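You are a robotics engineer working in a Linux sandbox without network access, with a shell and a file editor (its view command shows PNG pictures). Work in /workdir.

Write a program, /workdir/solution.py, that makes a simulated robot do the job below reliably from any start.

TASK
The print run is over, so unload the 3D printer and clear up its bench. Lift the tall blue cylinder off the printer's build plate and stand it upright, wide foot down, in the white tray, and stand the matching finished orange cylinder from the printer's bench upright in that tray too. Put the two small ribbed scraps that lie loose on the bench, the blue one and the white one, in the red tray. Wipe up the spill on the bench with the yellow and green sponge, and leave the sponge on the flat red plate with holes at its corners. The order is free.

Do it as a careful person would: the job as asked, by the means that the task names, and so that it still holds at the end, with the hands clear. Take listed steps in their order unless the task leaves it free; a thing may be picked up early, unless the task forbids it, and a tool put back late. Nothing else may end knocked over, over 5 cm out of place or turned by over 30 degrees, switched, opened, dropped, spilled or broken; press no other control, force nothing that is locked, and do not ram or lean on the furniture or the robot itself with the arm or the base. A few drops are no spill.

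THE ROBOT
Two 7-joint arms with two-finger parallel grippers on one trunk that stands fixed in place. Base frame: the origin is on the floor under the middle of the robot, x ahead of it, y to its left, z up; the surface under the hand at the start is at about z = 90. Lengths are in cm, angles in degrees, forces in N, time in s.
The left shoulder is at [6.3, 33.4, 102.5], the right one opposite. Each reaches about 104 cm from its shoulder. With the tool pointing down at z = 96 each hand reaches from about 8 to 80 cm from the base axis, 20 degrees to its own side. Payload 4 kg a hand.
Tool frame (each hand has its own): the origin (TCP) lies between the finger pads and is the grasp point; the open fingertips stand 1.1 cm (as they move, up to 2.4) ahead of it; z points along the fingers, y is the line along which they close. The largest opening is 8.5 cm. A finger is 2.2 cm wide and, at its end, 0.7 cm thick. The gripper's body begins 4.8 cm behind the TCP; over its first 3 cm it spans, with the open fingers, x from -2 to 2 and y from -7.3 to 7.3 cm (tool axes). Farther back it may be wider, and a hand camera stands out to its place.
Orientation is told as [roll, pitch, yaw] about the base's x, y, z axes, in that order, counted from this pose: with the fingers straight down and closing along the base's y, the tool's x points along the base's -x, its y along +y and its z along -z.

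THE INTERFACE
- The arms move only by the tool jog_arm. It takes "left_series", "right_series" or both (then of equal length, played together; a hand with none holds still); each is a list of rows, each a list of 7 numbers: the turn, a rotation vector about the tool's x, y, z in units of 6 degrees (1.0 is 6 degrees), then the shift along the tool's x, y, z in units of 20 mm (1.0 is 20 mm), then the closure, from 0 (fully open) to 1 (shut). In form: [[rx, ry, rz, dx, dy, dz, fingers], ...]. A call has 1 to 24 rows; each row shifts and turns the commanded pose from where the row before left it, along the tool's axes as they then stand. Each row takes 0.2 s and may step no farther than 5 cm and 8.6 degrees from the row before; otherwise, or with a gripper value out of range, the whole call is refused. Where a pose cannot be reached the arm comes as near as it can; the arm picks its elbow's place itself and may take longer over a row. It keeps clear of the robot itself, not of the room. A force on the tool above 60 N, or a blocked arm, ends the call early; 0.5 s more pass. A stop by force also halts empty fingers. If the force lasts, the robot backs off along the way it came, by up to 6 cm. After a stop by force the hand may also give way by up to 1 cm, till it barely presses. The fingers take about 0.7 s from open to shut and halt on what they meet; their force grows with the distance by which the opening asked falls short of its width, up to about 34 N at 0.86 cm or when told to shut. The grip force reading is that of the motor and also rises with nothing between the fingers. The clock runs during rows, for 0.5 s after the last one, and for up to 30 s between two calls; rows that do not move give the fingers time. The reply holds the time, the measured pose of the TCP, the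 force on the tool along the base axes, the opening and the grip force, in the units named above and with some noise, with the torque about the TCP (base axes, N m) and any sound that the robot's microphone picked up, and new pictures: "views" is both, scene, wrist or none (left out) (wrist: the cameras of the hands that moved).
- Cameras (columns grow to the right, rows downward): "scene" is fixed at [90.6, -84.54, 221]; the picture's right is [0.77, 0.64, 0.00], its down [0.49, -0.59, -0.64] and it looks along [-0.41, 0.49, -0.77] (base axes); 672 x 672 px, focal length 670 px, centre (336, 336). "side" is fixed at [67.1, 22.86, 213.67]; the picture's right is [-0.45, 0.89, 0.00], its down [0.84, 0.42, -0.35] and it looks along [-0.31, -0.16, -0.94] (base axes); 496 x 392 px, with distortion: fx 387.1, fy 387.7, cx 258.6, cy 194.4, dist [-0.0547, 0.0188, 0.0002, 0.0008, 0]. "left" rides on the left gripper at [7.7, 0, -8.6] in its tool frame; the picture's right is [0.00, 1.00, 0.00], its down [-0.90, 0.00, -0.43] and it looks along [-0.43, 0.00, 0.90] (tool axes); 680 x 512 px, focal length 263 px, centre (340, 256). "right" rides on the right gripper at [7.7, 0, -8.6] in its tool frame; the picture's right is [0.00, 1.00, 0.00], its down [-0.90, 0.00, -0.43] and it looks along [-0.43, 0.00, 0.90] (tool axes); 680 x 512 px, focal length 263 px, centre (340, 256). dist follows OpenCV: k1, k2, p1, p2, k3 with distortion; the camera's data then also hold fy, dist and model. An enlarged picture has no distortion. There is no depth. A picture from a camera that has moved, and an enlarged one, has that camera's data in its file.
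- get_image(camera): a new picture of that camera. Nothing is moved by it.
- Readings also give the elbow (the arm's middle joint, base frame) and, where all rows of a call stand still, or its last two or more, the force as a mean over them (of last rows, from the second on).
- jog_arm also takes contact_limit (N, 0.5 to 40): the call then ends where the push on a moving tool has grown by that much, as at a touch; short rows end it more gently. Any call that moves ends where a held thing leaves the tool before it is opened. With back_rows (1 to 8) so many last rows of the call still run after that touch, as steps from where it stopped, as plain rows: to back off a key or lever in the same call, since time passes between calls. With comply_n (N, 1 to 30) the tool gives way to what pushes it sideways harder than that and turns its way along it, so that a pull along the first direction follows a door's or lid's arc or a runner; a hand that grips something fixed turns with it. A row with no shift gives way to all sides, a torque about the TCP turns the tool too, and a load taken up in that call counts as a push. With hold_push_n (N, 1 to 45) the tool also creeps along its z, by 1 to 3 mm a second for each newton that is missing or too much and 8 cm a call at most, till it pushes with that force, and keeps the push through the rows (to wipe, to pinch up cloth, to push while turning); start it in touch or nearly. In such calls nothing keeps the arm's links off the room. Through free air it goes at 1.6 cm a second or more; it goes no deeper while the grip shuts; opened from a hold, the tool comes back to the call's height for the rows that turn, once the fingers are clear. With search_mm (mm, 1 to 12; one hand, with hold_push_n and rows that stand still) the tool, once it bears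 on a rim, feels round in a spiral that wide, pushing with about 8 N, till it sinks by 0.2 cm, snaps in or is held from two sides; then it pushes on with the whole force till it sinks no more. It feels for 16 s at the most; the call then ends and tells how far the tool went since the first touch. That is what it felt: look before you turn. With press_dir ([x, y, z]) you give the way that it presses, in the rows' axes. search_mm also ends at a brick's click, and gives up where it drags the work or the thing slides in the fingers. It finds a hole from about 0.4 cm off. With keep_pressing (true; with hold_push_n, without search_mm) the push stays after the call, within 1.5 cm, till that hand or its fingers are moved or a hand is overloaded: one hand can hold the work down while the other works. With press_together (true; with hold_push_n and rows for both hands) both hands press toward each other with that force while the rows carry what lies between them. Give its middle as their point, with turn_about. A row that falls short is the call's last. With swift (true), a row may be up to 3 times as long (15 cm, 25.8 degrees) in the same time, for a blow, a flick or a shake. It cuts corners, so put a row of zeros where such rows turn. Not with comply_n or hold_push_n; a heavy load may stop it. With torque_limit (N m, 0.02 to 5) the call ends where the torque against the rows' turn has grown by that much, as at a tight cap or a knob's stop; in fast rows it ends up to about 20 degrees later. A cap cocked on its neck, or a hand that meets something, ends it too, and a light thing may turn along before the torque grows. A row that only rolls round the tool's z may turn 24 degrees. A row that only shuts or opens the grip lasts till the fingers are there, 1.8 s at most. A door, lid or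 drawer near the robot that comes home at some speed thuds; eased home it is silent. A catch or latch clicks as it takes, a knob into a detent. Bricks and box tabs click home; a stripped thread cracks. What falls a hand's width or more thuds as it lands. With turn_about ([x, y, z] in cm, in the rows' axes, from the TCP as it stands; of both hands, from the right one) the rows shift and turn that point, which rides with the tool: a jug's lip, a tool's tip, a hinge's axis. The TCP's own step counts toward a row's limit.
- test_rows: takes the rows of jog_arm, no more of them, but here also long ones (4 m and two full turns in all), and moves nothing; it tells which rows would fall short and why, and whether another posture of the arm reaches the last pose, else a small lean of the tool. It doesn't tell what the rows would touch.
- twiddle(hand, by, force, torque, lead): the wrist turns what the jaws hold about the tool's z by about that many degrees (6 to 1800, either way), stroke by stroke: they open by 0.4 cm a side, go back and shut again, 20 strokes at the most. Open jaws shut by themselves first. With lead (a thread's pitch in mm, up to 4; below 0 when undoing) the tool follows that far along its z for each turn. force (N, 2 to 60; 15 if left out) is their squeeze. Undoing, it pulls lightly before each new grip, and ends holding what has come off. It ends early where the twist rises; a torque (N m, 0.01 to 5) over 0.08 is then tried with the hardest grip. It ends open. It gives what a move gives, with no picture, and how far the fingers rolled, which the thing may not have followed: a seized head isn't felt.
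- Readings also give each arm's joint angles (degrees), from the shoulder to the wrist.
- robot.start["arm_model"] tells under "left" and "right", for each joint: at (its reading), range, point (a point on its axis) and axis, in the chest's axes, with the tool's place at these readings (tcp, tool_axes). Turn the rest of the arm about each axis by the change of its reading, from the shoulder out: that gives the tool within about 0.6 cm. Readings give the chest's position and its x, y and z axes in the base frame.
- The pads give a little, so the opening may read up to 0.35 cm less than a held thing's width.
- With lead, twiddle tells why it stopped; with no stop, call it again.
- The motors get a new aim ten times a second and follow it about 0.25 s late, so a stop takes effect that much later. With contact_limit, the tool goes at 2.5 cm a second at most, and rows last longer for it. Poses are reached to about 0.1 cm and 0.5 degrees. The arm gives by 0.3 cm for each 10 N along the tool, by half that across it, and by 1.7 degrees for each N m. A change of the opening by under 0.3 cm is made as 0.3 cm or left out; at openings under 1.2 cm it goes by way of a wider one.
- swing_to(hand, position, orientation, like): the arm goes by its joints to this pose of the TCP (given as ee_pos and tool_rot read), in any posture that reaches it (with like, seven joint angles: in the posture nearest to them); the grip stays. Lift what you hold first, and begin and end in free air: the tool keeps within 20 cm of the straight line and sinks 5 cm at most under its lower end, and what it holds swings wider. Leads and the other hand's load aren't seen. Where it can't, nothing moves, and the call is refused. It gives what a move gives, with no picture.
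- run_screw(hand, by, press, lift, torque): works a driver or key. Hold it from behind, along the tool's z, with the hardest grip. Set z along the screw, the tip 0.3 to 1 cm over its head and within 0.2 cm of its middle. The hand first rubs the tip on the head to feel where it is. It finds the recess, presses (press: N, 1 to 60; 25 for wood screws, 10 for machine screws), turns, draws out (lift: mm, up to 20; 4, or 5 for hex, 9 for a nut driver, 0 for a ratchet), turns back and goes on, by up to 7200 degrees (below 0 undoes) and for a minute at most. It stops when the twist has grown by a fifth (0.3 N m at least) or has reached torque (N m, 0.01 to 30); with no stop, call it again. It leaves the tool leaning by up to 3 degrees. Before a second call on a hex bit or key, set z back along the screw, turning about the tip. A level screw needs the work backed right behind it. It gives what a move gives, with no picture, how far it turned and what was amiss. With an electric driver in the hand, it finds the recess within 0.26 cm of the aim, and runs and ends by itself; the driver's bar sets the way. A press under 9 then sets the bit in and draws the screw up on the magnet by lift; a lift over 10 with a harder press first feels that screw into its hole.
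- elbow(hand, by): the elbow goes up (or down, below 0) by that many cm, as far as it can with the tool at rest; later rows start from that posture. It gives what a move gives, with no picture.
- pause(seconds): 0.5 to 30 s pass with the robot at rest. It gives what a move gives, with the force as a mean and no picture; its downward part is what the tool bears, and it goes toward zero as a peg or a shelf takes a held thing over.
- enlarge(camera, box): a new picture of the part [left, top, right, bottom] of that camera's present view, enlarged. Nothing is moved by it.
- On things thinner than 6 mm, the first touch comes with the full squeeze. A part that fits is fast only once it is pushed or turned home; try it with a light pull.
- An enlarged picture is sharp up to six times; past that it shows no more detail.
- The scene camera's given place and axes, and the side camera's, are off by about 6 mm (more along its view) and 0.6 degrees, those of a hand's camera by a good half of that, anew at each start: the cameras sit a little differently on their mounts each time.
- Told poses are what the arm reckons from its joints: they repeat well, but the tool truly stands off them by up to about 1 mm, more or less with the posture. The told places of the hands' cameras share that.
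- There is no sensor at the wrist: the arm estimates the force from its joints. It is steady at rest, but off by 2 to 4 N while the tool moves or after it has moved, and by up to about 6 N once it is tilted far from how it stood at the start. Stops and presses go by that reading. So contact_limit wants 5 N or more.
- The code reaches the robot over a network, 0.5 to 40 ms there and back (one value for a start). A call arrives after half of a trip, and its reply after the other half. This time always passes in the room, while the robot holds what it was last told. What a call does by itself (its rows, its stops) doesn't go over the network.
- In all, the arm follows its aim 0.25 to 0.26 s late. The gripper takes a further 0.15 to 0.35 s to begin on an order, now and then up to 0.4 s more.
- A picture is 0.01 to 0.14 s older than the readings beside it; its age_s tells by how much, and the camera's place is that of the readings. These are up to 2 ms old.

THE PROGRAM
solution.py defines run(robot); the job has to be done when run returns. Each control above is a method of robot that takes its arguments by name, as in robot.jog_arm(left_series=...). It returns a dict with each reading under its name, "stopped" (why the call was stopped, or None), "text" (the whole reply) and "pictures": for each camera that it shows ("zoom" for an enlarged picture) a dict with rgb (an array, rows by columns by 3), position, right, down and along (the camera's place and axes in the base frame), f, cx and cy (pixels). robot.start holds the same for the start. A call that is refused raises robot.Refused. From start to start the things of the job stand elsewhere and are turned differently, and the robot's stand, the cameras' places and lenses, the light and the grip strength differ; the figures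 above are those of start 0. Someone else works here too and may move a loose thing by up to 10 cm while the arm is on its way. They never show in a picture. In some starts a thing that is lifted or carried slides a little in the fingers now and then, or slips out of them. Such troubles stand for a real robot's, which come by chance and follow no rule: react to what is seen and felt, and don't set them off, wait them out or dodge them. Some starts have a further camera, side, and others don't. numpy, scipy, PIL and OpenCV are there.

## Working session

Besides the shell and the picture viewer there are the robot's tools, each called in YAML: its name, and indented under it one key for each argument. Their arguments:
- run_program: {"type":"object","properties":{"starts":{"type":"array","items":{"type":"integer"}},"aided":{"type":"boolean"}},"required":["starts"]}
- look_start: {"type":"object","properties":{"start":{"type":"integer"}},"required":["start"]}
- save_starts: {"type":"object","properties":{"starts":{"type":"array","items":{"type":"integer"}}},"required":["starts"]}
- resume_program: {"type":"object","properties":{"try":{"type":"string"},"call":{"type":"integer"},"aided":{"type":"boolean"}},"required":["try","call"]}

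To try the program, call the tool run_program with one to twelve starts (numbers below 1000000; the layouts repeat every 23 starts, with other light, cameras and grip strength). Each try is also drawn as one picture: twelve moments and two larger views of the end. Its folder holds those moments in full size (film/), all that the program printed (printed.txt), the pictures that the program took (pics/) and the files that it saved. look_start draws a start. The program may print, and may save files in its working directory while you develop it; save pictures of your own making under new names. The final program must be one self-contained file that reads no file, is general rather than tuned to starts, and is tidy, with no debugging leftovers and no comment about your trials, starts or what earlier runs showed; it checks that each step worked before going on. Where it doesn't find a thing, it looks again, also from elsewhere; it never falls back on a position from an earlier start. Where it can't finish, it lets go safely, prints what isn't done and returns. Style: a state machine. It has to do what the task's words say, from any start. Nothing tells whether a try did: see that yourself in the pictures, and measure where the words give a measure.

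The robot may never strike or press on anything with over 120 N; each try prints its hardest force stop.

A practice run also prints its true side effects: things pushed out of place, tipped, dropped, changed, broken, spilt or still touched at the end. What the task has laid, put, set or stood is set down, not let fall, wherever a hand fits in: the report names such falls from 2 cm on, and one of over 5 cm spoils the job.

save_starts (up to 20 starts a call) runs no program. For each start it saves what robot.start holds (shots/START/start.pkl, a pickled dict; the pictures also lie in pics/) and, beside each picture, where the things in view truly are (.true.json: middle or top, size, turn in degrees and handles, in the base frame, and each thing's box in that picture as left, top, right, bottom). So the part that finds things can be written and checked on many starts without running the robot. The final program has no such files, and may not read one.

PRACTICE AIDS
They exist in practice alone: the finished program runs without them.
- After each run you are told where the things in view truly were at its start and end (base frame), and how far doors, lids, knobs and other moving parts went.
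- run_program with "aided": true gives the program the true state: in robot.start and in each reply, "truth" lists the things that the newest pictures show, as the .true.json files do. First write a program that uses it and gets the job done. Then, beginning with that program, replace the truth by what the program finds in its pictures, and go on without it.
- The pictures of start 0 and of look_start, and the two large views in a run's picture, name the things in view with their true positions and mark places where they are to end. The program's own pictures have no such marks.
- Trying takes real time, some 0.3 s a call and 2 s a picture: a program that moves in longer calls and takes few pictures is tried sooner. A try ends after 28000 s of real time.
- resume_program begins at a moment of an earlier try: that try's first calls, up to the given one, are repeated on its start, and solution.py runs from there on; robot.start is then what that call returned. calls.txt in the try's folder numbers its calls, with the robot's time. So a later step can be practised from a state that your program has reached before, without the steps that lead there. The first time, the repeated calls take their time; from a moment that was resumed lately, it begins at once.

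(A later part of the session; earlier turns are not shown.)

```bash
cd /workdir && cat src/4_arm.py src/5_plans.py
```

```text
# ---------------------------------------------------------------------------- the arms

UPPER_ARM, FOREARM, WRIST_TO_TCP = 42.08, 31.43, 30.95
BENCH_TOP = Block(np.array([60.0, 0.0]), 0, (50, 200), 0, BENCH)
MAST = Block(np.zeros(2), 0, (0, 0), 0, 200, 6)


@dataclass(eq=False)
class Plan:
    """A pose for the tool, the straight way in to it, and the opening of the fingers there."""
    pose: Pose
    way_in: np.ndarray
    opening: float
    cost: float

    @property
    def hover(self):
        return self.pose.shifted(-self.way_in)


def ways_between(start, end, passable):
    """Passable chains of stances: first the plain ones that rise over things, then ones found by search."""
    top = max(start[2], end[2])
    lifts = sorted(itertools.product((0, 3, 6, 10, 15, 21), (0, 7, -7, 14)), key=lambda p: p[0] + abs(p[1]) / 2)
    plain = [[]] + [[np.array([stance[0] - back, stance[1], top + rise, *stance[3:]]) for stance in (start, end)]
                    for rise, back in lifts]
    chains = ([start, *vias, end] for vias in plain)
    yield from itertools.islice((chain for chain in chains if passable(*chain)), 2)
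    dice = np.random.default_rng(0)
    while (chain := search_way(start, end, passable, dice)) is not None:
        short = [chain[0]]
        while len(chain) > 1:
            skip = next(i for i in range(len(chain) - 1, 0, -1) if i == 1 or passable(chain[0], chain[i]))
            chain = chain[skip:]
            short.append(chain[0])
        yield short


def search_way(start, end, passable, dice):
    """Grow a tree of passable steps from either end till the two can be joined."""
    weights = np.array([1, 1, 1, 0.25, 0.35, 0.35])
    trees = [[[start]], [[end]]]

    def nearest(tree, stance):
        return min(tree, key=lambda branch: np.linalg.norm((branch[-1] - stance) * weights))
    for turn in range(400):
        target = start + dice.uniform(-0.1, 1.1, 6) * (end - start) + dice.normal((0, 0, 6, 0, 0, 0), (10, 10, 6, 35, 18, 18))
        branch = nearest(trees[turn % 2], target)
        step = (target - branch[-1]) * min(1, dice.uniform(4, 20) / np.linalg.norm((target - branch[-1]) * weights))
        if passable(branch[-1], branch[-1] + step):
            branch = branch + [branch[-1] + step]
            trees[turn % 2].append(branch)
            other = nearest(trees[1 - turn % 2], branch[-1])
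            if passable(branch[-1], other[-1]):
                return (branch + other[::-1])[::-1 if turn % 2 else 1]
    return None


class Arm:
    """One arm: its readings, its moves and its camera."""

    def __init__(self, robot, hand):
        self.robot, self.hand, self.side = robot, hand, SIDE[hand]
        self.shoulder = np.add(robot.start["chest position"], robot.start["arm_model"][hand]["point"][1])
        self.closure = 0.0
        self.held = None
        self.way_out = []
        self.mount = None
        self.read(robot.start)

    def read(self, reply):
        turn = Rotation.from_euler("xyz", reply[self.hand + "_tool_rot"], degrees=True)
        self.tool = Pose(np.array(reply[self.hand + "_ee_pos"], float), turn.as_matrix() @ FINGERS_DOWN)
        self.width = reply[self.hand + "_width"]
        self.joints = reply[self.hand + "_joint angles"]
        self.elbow = np.array(reply[self.hand + "_elbow"], float)

    def look(self):
        picture = self.robot.get_image(camera=self.hand)["pictures"][self.hand]
        return View(picture, self.tool, self.width, self.mount)

    def load(self):
        """The held thing where it is now."""
        return Thing(self.held.name, self.tool @ self.held.pose)

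    def take_load(self, thing):
        self.held = Thing(thing.name, self.tool.inverse() @ thing.pose)

    def cloud(self, opening=None):
        hand = hand_cloud(round(self.width if opening is None else opening, 1))
        return hand if self.held is None else np.vstack([hand, self.held.skin()])

    def blocks(self):
        """The arm as an obstacle for the other one."""
        joints = [self.shoulder - 15 * UP, self.elbow, self.wrist(self.tool), self.tool.outward((0, 0, -5))]
        beads = np.vstack([np.linspace(a, b, 5) for a, b in zip(joints, joints[1:])])
        return [Block(bead, 0, (0, 0), bead[2] - 9, bead[2] + 9, 9) for bead in beads]

    # -- postures

    @staticmethod
    def wrist(pose):
        return pose.outward((0, 0, -WRIST_TO_TCP))

    def slack(self, pose):
        """By how many degrees the joints keep off their limits in this pose, with the elbow up."""
        wrist = self.wrist(pose)
        reach = wrist - self.shoulder
        span = np.linalg.norm(reach)
        off_trunk = max(wrist[0] - 7, self.side * wrist[1] - 45)
        stretch = 6 * min(span - 27, UPPER_ARM + FOREARM - 1.5 - span, off_trunk)
        if stretch < -6:
            return stretch
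        normal = unit(np.cross(UP, reach))
        along = (UPPER_ARM ** 2 - FOREARM ** 2 + span ** 2) / (2 * span)
        elbow = (along * reach + np.sqrt(UPPER_ARM ** 2 - along ** 2) * np.cross(reach, normal)) / span
        forearm = unit(reach - elbow)
        hinge = unit(np.cross(forearm, pose.axes[:, 2]))
        bend, roll, twist = np.degrees(np.arccos(np.clip(
            [forearm @ pose.axes[:, 2], hinge @ normal, -hinge @ pose.axes[:, 1]], -1, 1)))
        return min(stretch, 2 * (115 - bend), bend - 15, 168 - roll, 168 - twist)

    def stance(self, pose):
        """A pose as [x, y, z, twist, lean x, lean y]. The twist counts from where the last joint runs out."""
        pointing = pose.axes[:, 2]
        lean = np.degrees(np.arccos(np.clip(-pointing[2], -1, 1))) * unit(pointing[:2])
        yaw = bearing(-(tip_over(lean).T @ pose.axes)[:, 0])
        return np.array([*pose.origin, (yaw - bearing(self.wrist(pose) - self.shoulder)) % 360, *lean])

    def present_stance(self):
        stance = self.stance(self.tool)
        stance[3] += 360 * round((180 - self.side * self.joints[6] - stance[3]) / 360)
        return stance

    def pose_of(self, stance):
        wrist = self.wrist(Pose(stance[:3], attitude(0, stance[4:])))
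        return Pose(stance[:3], attitude(stance[3] + bearing(wrist - self.shoulder), stance[4:]))

    # -- planning

    def ranked(self, plans, blocks, least, plenty):
        """The plans that the arm can follow with `least` room or more, the best first."""
        heap = [(plan.cost, number, 0, plan) for number, plan in enumerate(plans)]
        heapq.heapify(heap)
        twist = self.stance(self.tool)[3]
        while heap:
            cost, number, checks, plan = heapq.heappop(heap)
            if checks == 0:
                slack = min(self.slack(plan.pose), self.slack(plan.hover))
                if slack > 0:
                    cost += max(0, 25 - slack) / 25 + self.effort(self.stance(plan.hover)[3] - twist)
                    heapq.heappush(heap, (cost, number, 1, plan))
            elif checks == 1:
                room = self.room(plan, blocks, least, plenty)
                if room >= least:
                    heapq.heappush(heap, (cost + 4 * (plenty - room) / plenty, number, 2, plan))
            else:
                yield replace(plan, cost=cost)

    def effort(self, twist):
        """The cost of twisting the hand so far; a level hand would turn its load upside down by it."""
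        if self.held is None:
            return abs(twist) / 300
        return abs(twist) / 120 + 20 * (abs(twist) > 100 and self.tool.axes[2, 2] > -0.5)

    def imagined(self, plan, thing):
        """This arm as it would be after taking the thing by that plan."""
        arm = copy.copy(self)
        arm.tool, arm.held, arm.width = plan.hover, Thing(thing.name, plan.pose.inverse() @ thing.pose), 3.0
        return arm

    def room(self, plan, blocks, least, plenty):
        cloud = self.cloud(plan.opening)
        points = plan.pose.outward(cloud)
        if points[cloud[:, 2] < -6, 2].min() < BENCH + 0.8:
            return -1
        room = clearance(points, blocks, plenty)
        if room < least:
            return room
        shares = np.linspace(0, 1, 2 + int(np.linalg.norm(plan.way_in) / 1.5))[1:]
        return min(room, clearance(points - shares[:, None, None] * plan.way_in, blocks, plenty).min())

    def sweep(self, start, end):
        """The poses, a row apart, from one stance to another."""
        count = int(max(np.linalg.norm(end[:3] - start[:3]) / 3.3, np.abs(end - start)[3:].max() / 7)) + 1
        while True:
            poses = [self.pose_of(stance) for stance in np.linspace(start, end, count + 1)]
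            turn = max(angle_between(a.axes, b.axes) for a, b in zip(poses, poses[1:]))
            if turn < 7.5 or count > 150:
                return poses
            count = int(count * turn / 7) + 1

    def route(self, goal, blocks, margin=2.5):
        """Poses that lead to the goal clear of everything, or None."""
        start, end, cloud = self.present_stance(), self.stance(goal), self.cloud()
        blocks = blocks + [BENCH_TOP]
        ends = [(pose.origin, clearance(pose.outward(cloud), blocks, margin)) for pose in (self.tool, goal)]
        least_slack = min(0, self.slack(self.tool) - 2)

        def passable(*stances):
            for poses in (self.sweep(a, b) for a, b in zip(stances, stances[1:])):
                if any(self.slack(pose) < least_slack for pose in poses):
                    return False
                points = np.array([pose.outward(cloud) for pose in poses])
                origins = np.array([pose.origin for pose in poses])
                wanted = np.min([room + 0.15 * np.linalg.norm(origins - origin, axis=1) for origin, room in ends], 0)
                wanted = np.minimum(wanted, margin) - 0.15
                points = np.concatenate([points, (points[1:] + points[:-1]) / 2])
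                if np.any(clearance(points, blocks, margin) < np.r_[wanted, np.minimum(wanted[1:], wanted[:-1]) - 0.1]):
                    return False
            return True

        for stances in itertools.islice(ways_between(start, end, passable), 4):
            poses = [pose for a, b in zip(stances, stances[1:]) for pose in self.sweep(a, b)[1:]]
            if self.reaches(poses):
                return poses
        return None

    def reaches(self, poses):
        picked = poses[::-1][::len(poses) // 24 + 1][::-1]
        try:
            reply = self.robot.test_rows(**{self.hand + "_series": self.rows(picked)})
        except self.robot.Refused:
            return True
        return "fall short" not in reply["text"]

    # -- moving

    def rows(self, poses):
        return [[*map(float, turn_between(a.axes, b.axes) / 6), *map(float, a.inward(b.origin) / 2), self.closure]
                for a, b in zip([self.tool, *poses], poses)]

    def jog(self, rows, **options):
        """Play the rows; gives the reason if they were stopped."""
        try:
            reply = self.robot.jog_arm(**{self.hand + "_series": rows}, **options)
        except self.robot.Refused as refusal:
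            raise Setback(f"the move was refused: {refusal}") from refusal
        self.read(reply)
        return reply["stopped"]

    def follow(self, poses, **options):
        for first in range(0, len(poses), 24):
            part = poses[first:first + 24]
            stopped = self.jog(self.rows(part), **options)
            if stopped:
                return stopped
            if np.linalg.norm(self.tool.origin - part[-1].origin) > 1.0 \
                    or angle_between(self.tool.axes, part[-1].axes) > 3:
                return "the arm fell short"
        return None

    def line(self, goal, step):
        shift, turn = goal.origin - self.tool.origin, turn_between(self.tool.axes, goal.axes)
        count = int(max(np.linalg.norm(shift) / step, np.linalg.norm(turn) / 5)) + 1
        return [Pose(self.tool.origin + share * shift,
                     self.tool.axes @ Rotation.from_rotvec(share * turn, degrees=True).as_matrix())
                for share in np.arange(1, count + 1) / count]

    def move(self, poses, **options):
        stopped = self.follow(poses, **options)
        if stopped:
            raise Setback(stopped)

    def slide(self, goal, step=1.5, **options):
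        self.move(self.line(goal, step), **options)

    def feel(self, goal, step, force):
        """Move gently toward the goal till something is touched; gives the way that is left."""
        stopped = self.follow(self.line(goal, step), contact_limit=force)
        if stopped and "as much as was asked" not in stopped:
            raise Setback(stopped)
        return float(np.linalg.norm(goal.origin - self.tool.origin))

    def fingers(self, opening):
        closure = float(np.clip(1 - opening / FULLY_OPEN, 0, 1))
        if abs(closure - self.closure) > 0.01:
            self.closure = closure
            self.jog([[0.0] * 6 + [closure]] * 2)

    def back_out(self):
        """Leave a tight place by the way that was noted on going in."""
        while self.way_out:
            self.slide(self.way_out[0])
            self.way_out.pop(0)


# ---------------------------------------------------------------------------- ways to look, grasp, wipe and set down

CAMERA_IN_TOOL = np.array([7.7, 0.0, -8.6])
SPONGE_SQUEEZED = 4.9


def landmarks(thing):
    """A few points of a thing that a view of it should show."""
    if thing.name == SPILL:
        return thing.outline
    if thing.name in CYLINDERS:
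        return thing.pose.outward([3 * UP, CYLINDER_HEIGHT * UP])
    length, width, height = SIZE[thing.name]
    return thing.pose.outward(lattice((-0.5, 0, 0.5), (-0.5, 0, 0.5), [1]) * (length, width, height))


def hidden_share(camera, points, blocks):
    """The share of the points that the blocks hide from a camera."""
    lines = points[:, None] + np.linspace(0.1, 1, 36)[:, None] ** 2 * (camera - points)[:, None]
    return float(np.mean(clearance(lines, blocks, 1) < 0.1))


def viewpoints(arm, points, distance, blocks, pitches=(0, 18, -15, 35)):
    """Poses from which the camera shows the points above the fingers, with little in between."""
    target = points.mean(0)
    sight = unit((-0.02 if arm.held else -0.14, 0, 1))
    for yaw, pitch, roll in itertools.product(range(0, 360, 20), pitches, (0, 20, -20)):
        axes = attitude(yaw, pitch * heading(yaw) + roll * heading(yaw + 90))
        camera = target - distance * axes @ sight
        pose = Pose(camera - axes @ CAMERA_IN_TOOL, axes)
        hidden = hidden_share(camera, points, blocks)
        way = np.linalg.norm(pose.origin - arm.tool.origin)
        yield Plan(pose, np.zeros(3), arm.width, 8 * hidden + (abs(pitch - pitches[0]) + abs(roll)) / 25 + way / 100)


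def distinct_plans(plans, count):
    """The first few plans that differ from each other in the tool's attitude."""
    kept = []
    for plan in itertools.islice(plans, 40):
        if all(angle_between(plan.pose.axes, other.pose.axes) > 12 for other in kept):
            kept.append(plan)
        if len(kept) == count:
            break
    return kept


def scrap_grasps(scrap):
    """Pinch the scrap low with the fingertips, leaning away from whatever stands near."""
    floor = scrap.pose.origin[2]
    for yaw, pitch in itertools.product(range(0, 360, 10), (0, 10, -10, 20, -20, 30, -30, 38, -38)):
        closing, axes = heading(yaw + 90), attitude(yaw, pitch * heading(yaw))
        across = (scrap.outline - scrap.pose.origin) @ closing
        width = max(float(np.ptp(across)), 2.0)
        pad = lattice(np.linspace(-1, 1, 9), [0], fingertip(2.0) - np.linspace(0, 1, 5)) @ axes.T
        bite = pad[pad[:, 2] < pad[:, 2].min() + 0.7].mean(0)
        origin = scrap.pose.origin + closing * (across.min() + across.max()) / 2 - bite
        origin[2] = floor + 0.17 - pad[:, 2].min()
        askew = abs((yaw - scrap.yaw + 90) % 180 - 90)
        cost = abs(pitch) / 15 + min(askew, 110 - askew) / 70
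        for spare, offset in itertools.product((1.0, 0.7, 0.45), (0, 0.4, -0.4)):
            for way_in in (7 * axes[:, 2], -7 * UP) if pitch else (-7 * UP,):
                yield Plan(Pose(origin + offset * heading(yaw), axes), way_in, width + 2 * spare,
                           cost + 2.5 * (1 - spare) + 1.5 * abs(offset))


def sponge_grasps(sponge):
    for half_turn, offset, opening in itertools.product((0, 180), (0, 1, -1, 2, -2), (FULLY_OPEN, 7.6, 7.0)):
        pose = Pose(sponge.pose.outward((offset, 0, 3.0)), attitude(sponge.yaw + half_turn))
        yield Plan(pose, -9 * UP, opening, 0.6 * abs(offset) + 0.5 * (FULLY_OPEN - opening))


def standing_cylinder_grasps(cylinder):
    """Take the stem from above."""
    for yaw, pitch, opening in itertools.product(range(0, 360, 15), (0, 12, -12), (7.5, 6.0, 5.0)):
        axes = attitude(yaw, pitch * heading(yaw))
        pose = Pose(cylinder.pose.outward((CYLINDER_HEIGHT - 3.0) * UP), axes)
        yield Plan(pose, -9.5 * UP, opening, abs(pitch) / 10 + 0.5 * (7.5 - opening))


def printer_grasps(cylinder, printer):
    """Reach in level under the gantry, camera below, and take the stem from the side."""
    for yaw, slant, inside in itertools.product(range(-24, 25, 2), (0, 0.5, 1), (-5.5, 0, 4, 8, 10)):
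        depth = max(cylinder.pose.origin[0] - (printer.pose.origin[0] + PRINTER_FRONT + inside), 7)
        axes = attitude(yaw, 86 * heading(yaw))
        pose = Pose(cylinder.pose.origin + 10.5 * UP - 0.3 * heading(yaw), axes)
        way_in = heading(slant * yaw)
        yield Plan(pose, way_in * depth / way_in[0], 7.0, abs(yaw) / 20 + 0.3 * (1 - slant) + (inside + 5.5) / 6)


def fallen_cylinder_grasps(cylinder):
    """Take the stem with the fingers leaning toward the foot, so that less of a turn stands it up."""
    stem = bearing(cylinder.pose.axes[:, 2])
    for half_turn, pitch, height, opening in itertools.product((0, 180), (45, 30, 15, 0), (10.5, 9.0), (6.5, 5.2)):
        axes = attitude(stem + half_turn, -pitch * heading(stem))
        origin = cylinder.pose.outward(height * UP) - 0.8 * axes[:, 2]
        lowest = (hand_cloud(3.0) @ axes.T)[:, 2].min()
        origin[2] = max(origin[2], BENCH + TRAY_FLOOR + 0.1 - lowest)
        yield Plan(Pose(origin, axes), -8 * UP, opening, (45 - pitch) / 30 + 0.3 * (10.5 - height) + 0.4 * (6.5 - opening))


def scrap_set_downs(held, places, opening):
    """Any attitude will do, as long as the scrap is let go just over one of the places, each (point, cost)."""
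    cloud = np.vstack([held.skin(), hand_cloud(2.0)])
    for yaw, pitch in itertools.product(range(0, 360, 20), (0, 15, -15, 30, -30)):
        axes = attitude(yaw, pitch * heading(yaw))
        lowest = axes @ held.middle * (1, 1, 0) + ((cloud @ axes.T)[:, 2].min() - 0.2) * UP
        tilt = np.degrees(np.arccos(min(1, (axes @ held.pose.axes)[2, 2])))
        for point, cost in places:
            yield Plan(Pose(point - lowest, axes), -6.5 * UP, opening, cost + tilt / 40 + abs(pitch) / 60)


def upright_set_downs(held, places, rise, opening):
    """Tool poses that stand the held thing at one of the places, each given as (origin, yaw, cost)."""
    back = held.pose.inverse()
    for origin, yaw, cost in places:
        yield Plan(Pose(origin, spin(yaw)) @ back, -rise * UP, opening, cost)


def tray_places(tray, other):
    """Places for a cylinder, toward an end of the white tray and well away from the other cylinder."""
    for x, y in itertools.product((5.5, -5.5, 4.0, -4.0, 6.3, -6.3, 2, -2), (0, 1.5, -1.5)):
        origin = tray.pose.outward((x, y, TRAY_FLOOR))
        if all(np.linalg.norm((origin - thing.pose.origin)[:2]) > 7.5 for thing in other):
            for yaw in range(0, 360, 10):
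                yield origin, yaw, 0.3 * abs(abs(x) - 5.5) + 0.2 * abs(y)


def wiping_lanes(arm, stain, blocks):
    """Straight strokes across the sponge's width that sweep over all of the stain: [(from, to), ...]."""
    length, width, _ = SIZE[SPONGE]
    back, cloud = arm.held.pose.inverse(), arm.cloud()
    cloud = cloud[cloud[:, 2] > -9.5]
    middle, now = stain.mean(0), arm.present_stance()[3]
    best = (np.inf, [])
    for yaw in range(0, 360, 15):
        frame = Pose(middle, spin(yaw))
        local = frame.inward(stain)
        steps = np.arange(local[:, 1].min() - 2, local[:, 1].max() + 2.1, 0.5)
        lanes = []
        for offset in np.arange(local[:, 0].min() + 1, local[:, 0].max() + 0.5, 1.0) if np.ptp(local[:, 0]) > 2 else (0, 1.5, -1.5):
            poses = [Pose(frame.outward((offset, step, 0)), frame.axes) @ back for step in steps]
            if min(arm.slack(poses[0]), arm.slack(poses[-1])) < 4:
                continue
            free = clearance(np.array([pose.outward(cloud) for pose in poses]), blocks, 1) > 0.7
            runs, count = ndimage.label(free)
            if count:
                run = np.flatnonzero(runs == np.bincount(runs)[1:].argmax() + 1)
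                rubbed = (np.abs(local[:, 1:2] - steps[run]) < width / 2).sum(1) * 0.5
                rubbed *= np.clip(length / 2 - np.abs(local[:, 0] - offset), 0, 1)
                lanes.append((rubbed, (poses[run[0]], poses[run[-1]])))
        wanting, chosen = np.full(len(stain), 4.0), []
        while lanes and len(chosen) < 4:
            rubbed, ends = max(lanes, key=lambda lane: np.minimum(lane[0], wanting).sum())
            if np.minimum(rubbed, wanting).sum() < 1:
                break
            wanting, chosen = np.maximum(wanting - rubbed, 0), chosen + [ends]
        if chosen:
            cost = 20 * np.mean(wanting ** 2) + 0.2 * len(chosen) + abs(arm.stance(chosen[0][0])[3] - now) / 300
            best = min(best, (cost, chosen), key=lambda pair: pair[0])
    return best[1]
```

```bash
cd /workdir && cat src/1_shapes.py src/2_vision.py
```

```text
"""Unload the 3D printer and clear up its bench.

The job is a state machine (class Job). It finds everything with the hand cameras, looks
again just before each grasp and each set-down, and checks the outcome of every step.
Lengths are in cm and angles in degrees, in the base frame unless said otherwise.
"""
import copy
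import heapq
import itertools
from collections import Counter
from dataclasses import dataclass, replace
from enum import Enum, auto
from functools import lru_cache

import cv2
import numpy as np
from scipy import ndimage
from scipy.optimize import minimize
from scipy.spatial.transform import Rotation

BENCH = 90.0
UP = np.array([0.0, 0.0, 1.0])
FINGERS_DOWN = np.diag([-1.0, 1.0, -1.0])
SIDE = {"left": 1, "right": -1}
FULLY_OPEN = 8.5

BLUE_CYLINDER, ORANGE_CYLINDER = "blue cylinder", "orange cylinder"
BLUE_SCRAP, WHITE_SCRAP = "blue scrap", "white scrap"
WHITE_TRAY, RED_TRAY, PLATE = "white tray", "red tray", "red plate"
SPONGE, SPILL, PRINTER = "sponge", "spill", "printer"
CYLINDERS = (BLUE_CYLINDER, ORANGE_CYLINDER)
SCRAPS = (BLUE_SCRAP, WHITE_SCRAP)
TRAYS = (WHITE_TRAY, RED_TRAY)

SIZE = {WHITE_TRAY: (24.8, 16.8, 3.0), RED_TRAY: (15.7, 13.7, 3.5), PLATE: (12.0, 8.5, 1.8),
        SPONGE: (9.0, 6.0, 3.2), BLUE_SCRAP: (2.7, 2.0, 0.9), WHITE_SCRAP: (2.9, 2.1, 0.9)}
TRAY_RIM, TRAY_WALL, TRAY_FLOOR = 0.75, 1.2, 0.38
CYLINDER_HEIGHT, FOOT_RADIUS, STEM_RADIUS = 13.6, 3.05, 1.5
CYLINDER_PROFILE = ((0.0, FOOT_RADIUS), (1.2, FOOT_RADIUS), (5.1, STEM_RADIUS),
                    (CYLINDER_HEIGHT, STEM_RADIUS))

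# The printer, measured from the middle of its build plate: (x from, x to, y from, y to, bottom, top).
BUILD_PLATE = 99.3
PRINTER_FRONT = -20.7
PRINT_BUTTON = np.array([-21.4, -24.8, 105.2])
PRINTER_PARTS = {
    "sill": (-20.7, 20, -15.0, 21.2, 90, 94.4),
    "rail": (-28.1, 20, -5.6, 5.6, 90, 97.7),
    "bed": (-6.0, 10, -9.0, 9.0, 90, BUILD_PLATE - 0.5),
    "left post": (-20.7, 20, 18.0, 21.2, 90, 132),
    "right post": (-20.7, 20, -18.0, -13.5, 90, 132),
    "left drive": (-14.0, 20, 12.0, 21.2, 90, 132),
    "right drive": (-14.0, 20, -18.0, -8.5, 90, 132),
    "gantry": (-20.7, 20, -18.0, 21.2, 117, 132),
    "control box": (-21.3, 20, -34.0, -14.6, 90, 113),
    "buttons": (-22.5, -20, -33.0, -22.5, 93.5, 107),
    "socket": (-23.3, -20, -32.5, -28.3, 93.5, 96),
    "things to its left": (-18.0, 20, 21.2, 90.0, 90, 114),
    "things to its right": (-18.0, 20, -110.0, -34.0, 90, 110),
}


class Setback(Exception):
    """A step did not work out as planned."""


# ---------------------------------------------------------------------------- geometry

def unit(vector):
    return np.asarray(vector, float) / max(np.linalg.norm(vector), 1e-9)


def heading(yaw):
    return np.array([np.cos(np.radians(yaw)), np.sin(np.radians(yaw)), 0.0])


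def bearing(vector):
    return float(np.degrees(np.arctan2(vector[1], vector[0])))


def spin(yaw):
    return np.column_stack([heading(yaw), heading(yaw + 90), UP])


def tip_over(lean):
    """The rotation that swings a plumb line toward `lean` (x, y) by the length of `lean`."""
    return Rotation.from_rotvec([lean[1], -lean[0], 0.0], degrees=True).as_matrix()


def attitude(yaw, lean=(0.0, 0.0)):
    """Tool axes: fingers down, turned by `yaw`, then swung toward `lean`."""
    return tip_over(lean) @ spin(yaw) @ FINGERS_DOWN


def turn_between(axes, other):
    """The rotation vector, in degrees and in the first axes, that leads to the other ones."""
    return Rotation.from_matrix(axes.T @ other).as_rotvec(degrees=True)


def angle_between(axes, other):
    return float(np.degrees(np.arccos(np.clip((np.sum(axes * other) - 1) / 2, -1, 1))))


def lattice(*axes):
    return np.array(list(itertools.product(*axes)), float)


def ring(radius, z, count=16):
    return np.array([radius * heading(yaw) + z * UP for yaw in np.arange(count) * 360 / count])


def optimise(score, start, steps):
    """The parameters near `start` with the highest score."""
    simplex = np.vstack([start, start + np.diag(steps)])
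    options = {"initial_simplex": simplex, "xatol": 0.02, "fatol": np.inf, "maxfev": 300}
    return minimize(lambda q: -score(q), start, method="Nelder-Mead", options=options).x


@dataclass(eq=False)
class Pose:
    origin: np.ndarray
    axes: np.ndarray

    def outward(self, points):
        return np.asarray(points) @ self.axes.T + self.origin

    def inward(self, points):
        return (np.asarray(points) - self.origin) @ self.axes

    def shifted(self, shift):
        return Pose(self.origin + shift, self.axes)

    def __matmul__(self, other):
        return Pose(self.outward(other.origin), self.axes @ other.axes)

    def inverse(self):
        return Pose(self.inward(np.zeros(3)), self.axes.T)


@dataclass(eq=False)
class Block:
    """An upright obstacle: a rectangle, grown by `radius`, between two heights."""
    centre: np.ndarray
    yaw: float
    half: tuple
    bottom: float
    top: float
    radius: float = 0.0

    def __post_init__(self):
        self.axes = spin(self.yaw)[:2, :2]
        reach = np.abs(self.axes) @ self.half + self.radius
        self.bounds = (*(self.centre[:2] - reach), self.bottom, *(self.centre[:2] + reach), self.top)

    def distance(self, points):
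        local = np.abs((points[..., :2] - self.centre[:2]) @ self.axes) - self.half
        flat = np.linalg.norm(np.maximum(local, 0), axis=-1) + np.minimum(local.max(-1), 0) - self.radius
        height = np.maximum(points[..., 2] - self.top, self.bottom - points[..., 2])
        apart = np.hypot(np.maximum(flat, 0), np.maximum(height, 0))
        return apart + np.minimum(np.maximum(flat, height), 0)


def clearance(points, blocks, enough=4.0):
    """The least distance of a set of points (or of each of several sets) from the blocks."""
    least = np.full(points.shape[:-2], float(enough))
    cloud = points.reshape(-1, 3)
    low, high = cloud.min(0) - enough, cloud.max(0) + enough
    for block in blocks:
        if all(block.bounds[i] < high[i] and block.bounds[i + 3] > low[i] for i in range(3)):
            least = np.minimum(least, block.distance(points).min(-1))
    return least


@dataclass(eq=False)
class Thing:
    """Something that was seen. Its pose is that of the middle of its underside."""
    name: str
    pose: Pose
    outline: np.ndarray = None

    @property
    def yaw(self):
        return bearing(self.pose.axes[:, 0])

    @property
    def upright(self):
        return self.pose.axes[2, 2] > np.cos(np.radians(10))

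    @property
    def middle(self):
        height = CYLINDER_HEIGHT if self.name in CYLINDERS else SIZE.get(self.name, (0, 0, 0))[2]
        return self.pose.outward(UP * height / 2)

    def parts(self):
        """The corner points of the convex parts that make up the thing."""
        return [self.pose.outward(part) for part in PARTS[self.name]]

    def skin(self):
        """Points all over the thing's surface."""
        if self.name in CYLINDERS:
            heights = np.linspace(0, CYLINDER_HEIGHT, 9)
            radii = np.interp(heights, *zip(*CYLINDER_PROFILE))
            return self.pose.outward(np.vstack([ring(r, z, 12) for r, z in zip(radii, heights)]))
        steps = np.linspace(-0.5, 0.5, 5)
        return self.pose.outward(lattice(steps, steps, (0, 1)) * SIZE[self.name])

    def depth_in(self, point):
        """How far `point` lies inside the thing's rectangle, seen from above."""
        return float(np.min(np.array(SIZE[self.name][:2]) / 2 - np.abs(self.pose.inward(point)[:2])))

    def blocks(self):
        origin, yaw = self.pose.origin, self.yaw
        if self.name == SPILL:
            return []
        if self.name == PRINTER:
            return [Block(origin + [(x0 + x1) / 2, (y0 + y1) / 2, 0], 0, ((x1 - x0) / 2, (y1 - y0) / 2), z0, z1)
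                    for x0, x1, y0, y1, z0, z1 in PRINTER_PARTS.values()]
        if self.name in CYLINDERS and self.upright:
            return [Block(origin, 0, (0, 0), origin[2], origin[2] + height, radius)
                    for height, radius in ((3.5, FOOT_RADIUS), (5.5, 2.3), (CYLINDER_HEIGHT, STEM_RADIUS))]
        if self.name in CYLINDERS:
            beads = [(self.pose.outward(UP * height), radius)
                     for height, radius in ((1.5, 3.4), (4.5, 2.2), (7, 1.8), (9.5, 1.8), (12, 1.9))]
            return [Block(bead, 0, (0, 0), BENCH, bead[2] + radius, radius) for bead, radius in beads]
        length, width, height = SIZE[self.name]
        top = origin[2] + height
        if self.name not in TRAYS:
            return [Block(origin, yaw, (length / 2, width / 2), origin[2], top)]
        x, y, wall = (length - TRAY_WALL) / 2, (width - TRAY_WALL) / 2, TRAY_WALL / 2
        return [Block(self.pose.outward(at), yaw, half, BENCH, top) for sign in (1, -1)
                for at, half in (((sign * x, 0, 0), (wall, width / 2)), ((0, sign * y, 0), (length / 2, wall)))]


def rounded_box(size, corner=0.1, taper=0.0):
    """The corner points of a box that is narrower by `taper` all round at its bottom."""
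    arc = np.array([corner * heading(yaw) for yaw in range(15, 360, 30)])
    return np.vstack([arc + np.sign(arc) * (np.array(size) / 2 - corner - inset) + z * UP
                      for inset, z in ((taper, 0), (0, size[2]))])


PARTS = {name: [rounded_box(size, *{RED_TRAY: (1.6, 1.0), SPONGE: (0.6,)}.get(name, ()))]
         for name, size in SIZE.items()}
PARTS.update({name: [np.vstack([ring(r, z) for z, r in CYLINDER_PROFILE[:3]]),
                     np.vstack([ring(r, z) for z, r in CYLINDER_PROFILE[2:]])] for name in CYLINDERS})


def flat_thing(name, x, y, yaw=0.0, z=BENCH):
    return Thing(name, Pose(np.array([x, y, z], float), spin(yaw)))


def moved(old, new):
    """How far any part of a thing is from where it was, as far as its shape lets one tell."""
    if old.name in SCRAPS:
        return float(np.linalg.norm(new.middle - old.middle))
    if old.name in CYLINDERS:
        ends = [np.zeros(3), CYLINDER_HEIGHT * UP]
        return float(np.linalg.norm(new.pose.outward(ends) - old.pose.outward(ends), axis=1).max())
    turn = np.radians((new.yaw - old.yaw + 90) % 180 - 90)
    return float(np.linalg.norm((new.middle - old.middle)[:2]) + abs(turn) * SIZE[old.name][1] / 2)


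def fingertip(width):
    """How far the fingertips stand ahead of the TCP at this opening."""
    return float(np.sqrt(5.715 ** 2 - (width / 2 - 0.5) ** 2) - 3.28)


def finger_parts(width):
    """The corner points of the convex parts of both fingers and the palm, in the tool frame."""
    tip, gap = fingertip(width), width / 2
    pad = lattice((-1.1, 1.1), (gap, gap + 0.7), (tip, tip - 3.75))
    back = lattice((-0.8, 0.8), (gap + 0.7, gap + 1.4), (tip - 0.6, tip - 3.75))
    joint = lattice((-1.6, 1.6), (gap + 0.3, gap + 2.6), (tip - 4.3,))
    knuckle = lattice((-2.0, 2.0), (1.0, 6.3 + gap / 4.25), (-7.0, -9.0))
    finger = [np.vstack([pad, back]), np.vstack([back[1::2], joint]), np.vstack([joint, knuckle])]
    palm = np.vstack([lattice((-1.2, 1.2), (-3.2, 3.2), (-4.8,)), lattice((-3.2, 3.2), (-3.8, 3.8), (-7.5,))])
    return finger + [part * (1, -1, 1) for part in finger] + [palm]


@lru_cache(maxsize=None)
def hand_cloud(width):
    """Points all over the hand, its camera and the wrist, in the tool frame."""
    tip, gap = fingertip(width), width / 2
    knuckle = 6.3 + gap / 4.25
    depths, inner, outer, half = zip((-9, 0, knuckle, 2), (-7, 0, knuckle, 2), (tip - 4.3, gap, gap + 2.6, 1.7),
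                                     (tip - 3.2, gap, gap + 1.6, 1.1), (tip - 0.6, gap, gap + 1.4, 1),
                                     (tip, gap, gap + 0.7, 1))
    finger = np.vstack([lattice(np.array([-1, 0, 1]) * np.interp(z, depths, half),
                                (np.interp(z, depths, inner), np.interp(z, depths, outer)), [z])
                        for z in (tip, *np.linspace(tip - 0.6, -9, 12))])
    body = [ring(3.9, z, 12) for z in np.arange(-7.5, -24, -2.5)] + [ring(5.0, z, 12) for z in (-26, -30, -35)]
    camera = [(x, y, z) for x, z in ((9.9, -10.6), (8.8, -8.4), (6.6, -9.4), (7.7, -11.7)) for y in (-1.3, 1.3)]
    fittings = [lattice([-5], (-1.5, 1.5), (-8.3, -12)), lattice((3, 5.5, 8), (-4.6, -2, 0, 2, 4.6), (-14.3, -16.5))]
    return np.vstack([finger, finger * (1, -1, 1), *body, camera, *fittings])


# ---------------------------------------------------------------------------- pictures

# Colours once the bench is made grey: (hue from, hue to, least saturation, least brightness).
COLOURS = {
    "red": [(-18, 9, 0.33, 0.2)],
    "orange": [(8, 29, 0.66, 0.25)],
    "blue": [(182, 228, 0.3, 0.1)],
    "sponge": [(95, 170, 0.25, 0.18), (41, 95, 0.48, 0.25)],
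    "green": [(80, 122, 0.33, 0.25)],
    "amber": [(22, 42, 0.22, 0.5)],
}
COLOUR_OF = {RED_TRAY: "red", PLATE: "red", SPONGE: "sponge", BLUE_SCRAP: "blue",
             BLUE_CYLINDER: "blue", ORANGE_CYLINDER: "orange"}
MAP_X, MAP_Y = np.arange(5, 85, 0.5), np.arange(-125, 85, 0.5)


def blur(image, sigma):
    return cv2.GaussianBlur(image.astype(np.float32), (0, 0), sigma)


def disc(radius):
    return cv2.getStructuringElement(cv2.MORPH_ELLIPSE, (2 * int(round(radius)) + 1,) * 2)


def grow(mask, radius):
    return cv2.dilate(mask.astype(np.uint8), disc(radius)) > 0


def blobs(mask, least=8):
    """The outlines of the connected patches of a mask."""
    contours = cv2.findContours(mask.astype(np.uint8), cv2.RETR_EXTERNAL, cv2.CHAIN_APPROX_NONE)[0]
    return [contour[:, 0] for contour in contours if cv2.contourArea(contour) >= least]


def area(outline):
    return cv2.contourArea(outline[:, :2].astype(np.float32))


def map_points(z):
    x, y = np.meshgrid(MAP_X, MAP_Y, indexing="ij")
    return np.dstack([x, y, np.full_like(x, z)])


class View:
    """A hand camera's picture, with its colours told relative to those of the bench."""

    def __init__(self, picture, tool, width, mount=None):
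        self.tool, self.width, self.f = tool, width, picture["f"]
        self.centre = np.array([picture["cx"], picture["cy"]]) - 0.5
        self.told = Pose(np.array(picture["position"], float),
                         np.column_stack([picture[key] for key in ("right", "down", "along")]))
        rgb = blur(picture["rgb"], 0.6)
        self.shape = rgb.shape[:2]
        balanced = rgb / self.bench_colour(rgb)
        self.rgb, self.grey = balanced, balanced.mean(2)
        self.hue, self.saturation, self.value = cv2.split(cv2.cvtColor(balanced, cv2.COLOR_RGB2HSV))
        self.hue[self.hue > 300] -= 360
        self.correct(mount or Pose(np.zeros(3), np.eye(3)))

    @staticmethod
    def bench_colour(rgb):
        pixels = rgb[:300:3, ::3].reshape(-1, 3)
        pale = pixels[pixels.min(1) > 0.58 * pixels.max(1)]
        if len(pale) < 200:
            pale = pixels
        brightness = pale.sum(1)
        return np.median(pale[brightness > 0.7 * np.percentile(brightness, 85)], axis=0).astype(np.float32)

    def correct(self, mount):
        """Allow for how the camera sits on its mount, and work out what the hand hides."""
        self.camera = self.told @ mount
        self.clear = ~grow(self.silhouette([self.tool.outward(part) for part in finger_parts(self.width)]), 5)

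    def hide(self, thing):
        self.clear = self.clear & ~grow(self.silhouette(thing.parts()), 14)

    def project(self, points, camera=None):
        local = (camera or self.camera).inward(points)
        return self.centre + self.f * local[..., :2] / np.maximum(local[..., 2:], 0.3)

    def rays(self, pixels):
        flat = (np.asarray(pixels, float) - self.centre) / self.f
        return np.concatenate([flat, np.ones_like(flat[..., :1])], -1) @ self.camera.axes.T

    def onto(self, pixels, z):
        """Where the pixels' lines of sight meet the level z."""
        rays = self.rays(pixels)
        return self.camera.origin + rays * (z - self.camera.origin[2]) / np.minimum(rays[..., 2:], -1e-3)

    def scale(self, point):
        """Pixels per cm at a point."""
        return self.f / np.maximum(self.camera.inward(point)[..., 2], 1.0)

    def sample(self, image, points):
        pixels = self.project(points).astype(np.float32)
        grid = pixels if pixels.ndim == 3 else pixels[None]
        values = cv2.remap(image.astype(np.float32), grid, None, cv2.INTER_LINEAR)
        return values.reshape(pixels.shape[:-1])

    def sees(self, points):
        return self.sample(self.clear, points) > 0.99

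    def colour(self, name):
        mask = np.zeros(self.shape, bool)
        for low, high, saturation, value in COLOURS[name]:
            mask |= (self.hue > low) & (self.hue < high) & (self.saturation > saturation) & (self.value > value)
        return mask & self.clear

    def hulls(self, parts):
        return [cv2.convexHull(np.clip(self.project(part), -4000, 4000).astype(np.float32))[:, 0] for part in parts]

    def silhouette(self, parts):
        canvas = np.zeros(self.shape, np.uint8)
        for hull in self.hulls(parts):
            cv2.fillConvexPoly(canvas, np.round(hull * 16).astype(np.int32), 1, shift=4)
        return canvas > 0


def mount_error(views):
    """How a hand camera is off its told place, from where it shows the open fingers."""
    view = views[0]
    brightest = np.minimum(np.max([other.grey for other in views], axis=0), 0.8)
    gap, tip = FULLY_OPEN / 2, fingertip(FULLY_OPEN)
    edges = [((0.92, gap + 0.15, tip), (0.92, gap + 0.55, tip), (0, 0, 1), 6),
             ((0.7, gap, tip), (-0.7, gap, tip), (0, -1, 0), 6),
             ((-0.92, gap, tip - 0.4), (-0.92, gap, tip - 3.0), (0, -1, 0), 8)]
    points = np.vstack([np.linspace(a, b, count) for a, b, _, count in edges])
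    normals = np.vstack([np.tile(normal, (count, 1)) for _, _, normal, count in edges])
    points, normals = np.vstack([points, points * (1, -1, 1)]), np.vstack([normals, normals * (1, -1, 1)])
    sides = np.array([points + normals, points - normals])
    in_camera = np.mean([other.told.inward(other.tool.outward(sides)) for other in views], axis=0)
    middle, across = in_camera.mean(0), in_camera[0] - in_camera.mean(0)

    def contrast(shift_and_roll, reach):
        camera = Pose(shift_and_roll[:3], spin(shift_and_roll[3]))
        outer, inner = (ndimage.map_coordinates(brightest, view.project(at, camera).T[::-1], order=1)
                        for at in (middle + reach * across, middle - reach * across))
        return np.mean(outer - inner) - 0.004 * shift_and_roll[3] ** 2

    steps = np.arange(-1.0, 1.01, 0.25)
    error = max(lattice(steps, steps, steps, [0]), key=lambda q: contrast(q, 0.3))
    for reach in (0.25, 0.15, 0.08):
        error = optimise(lambda q: contrast(q, reach), error, (0.1, 0.1, 0.1, 0.3))
    return Pose(error[:3], spin(error[3]))
```

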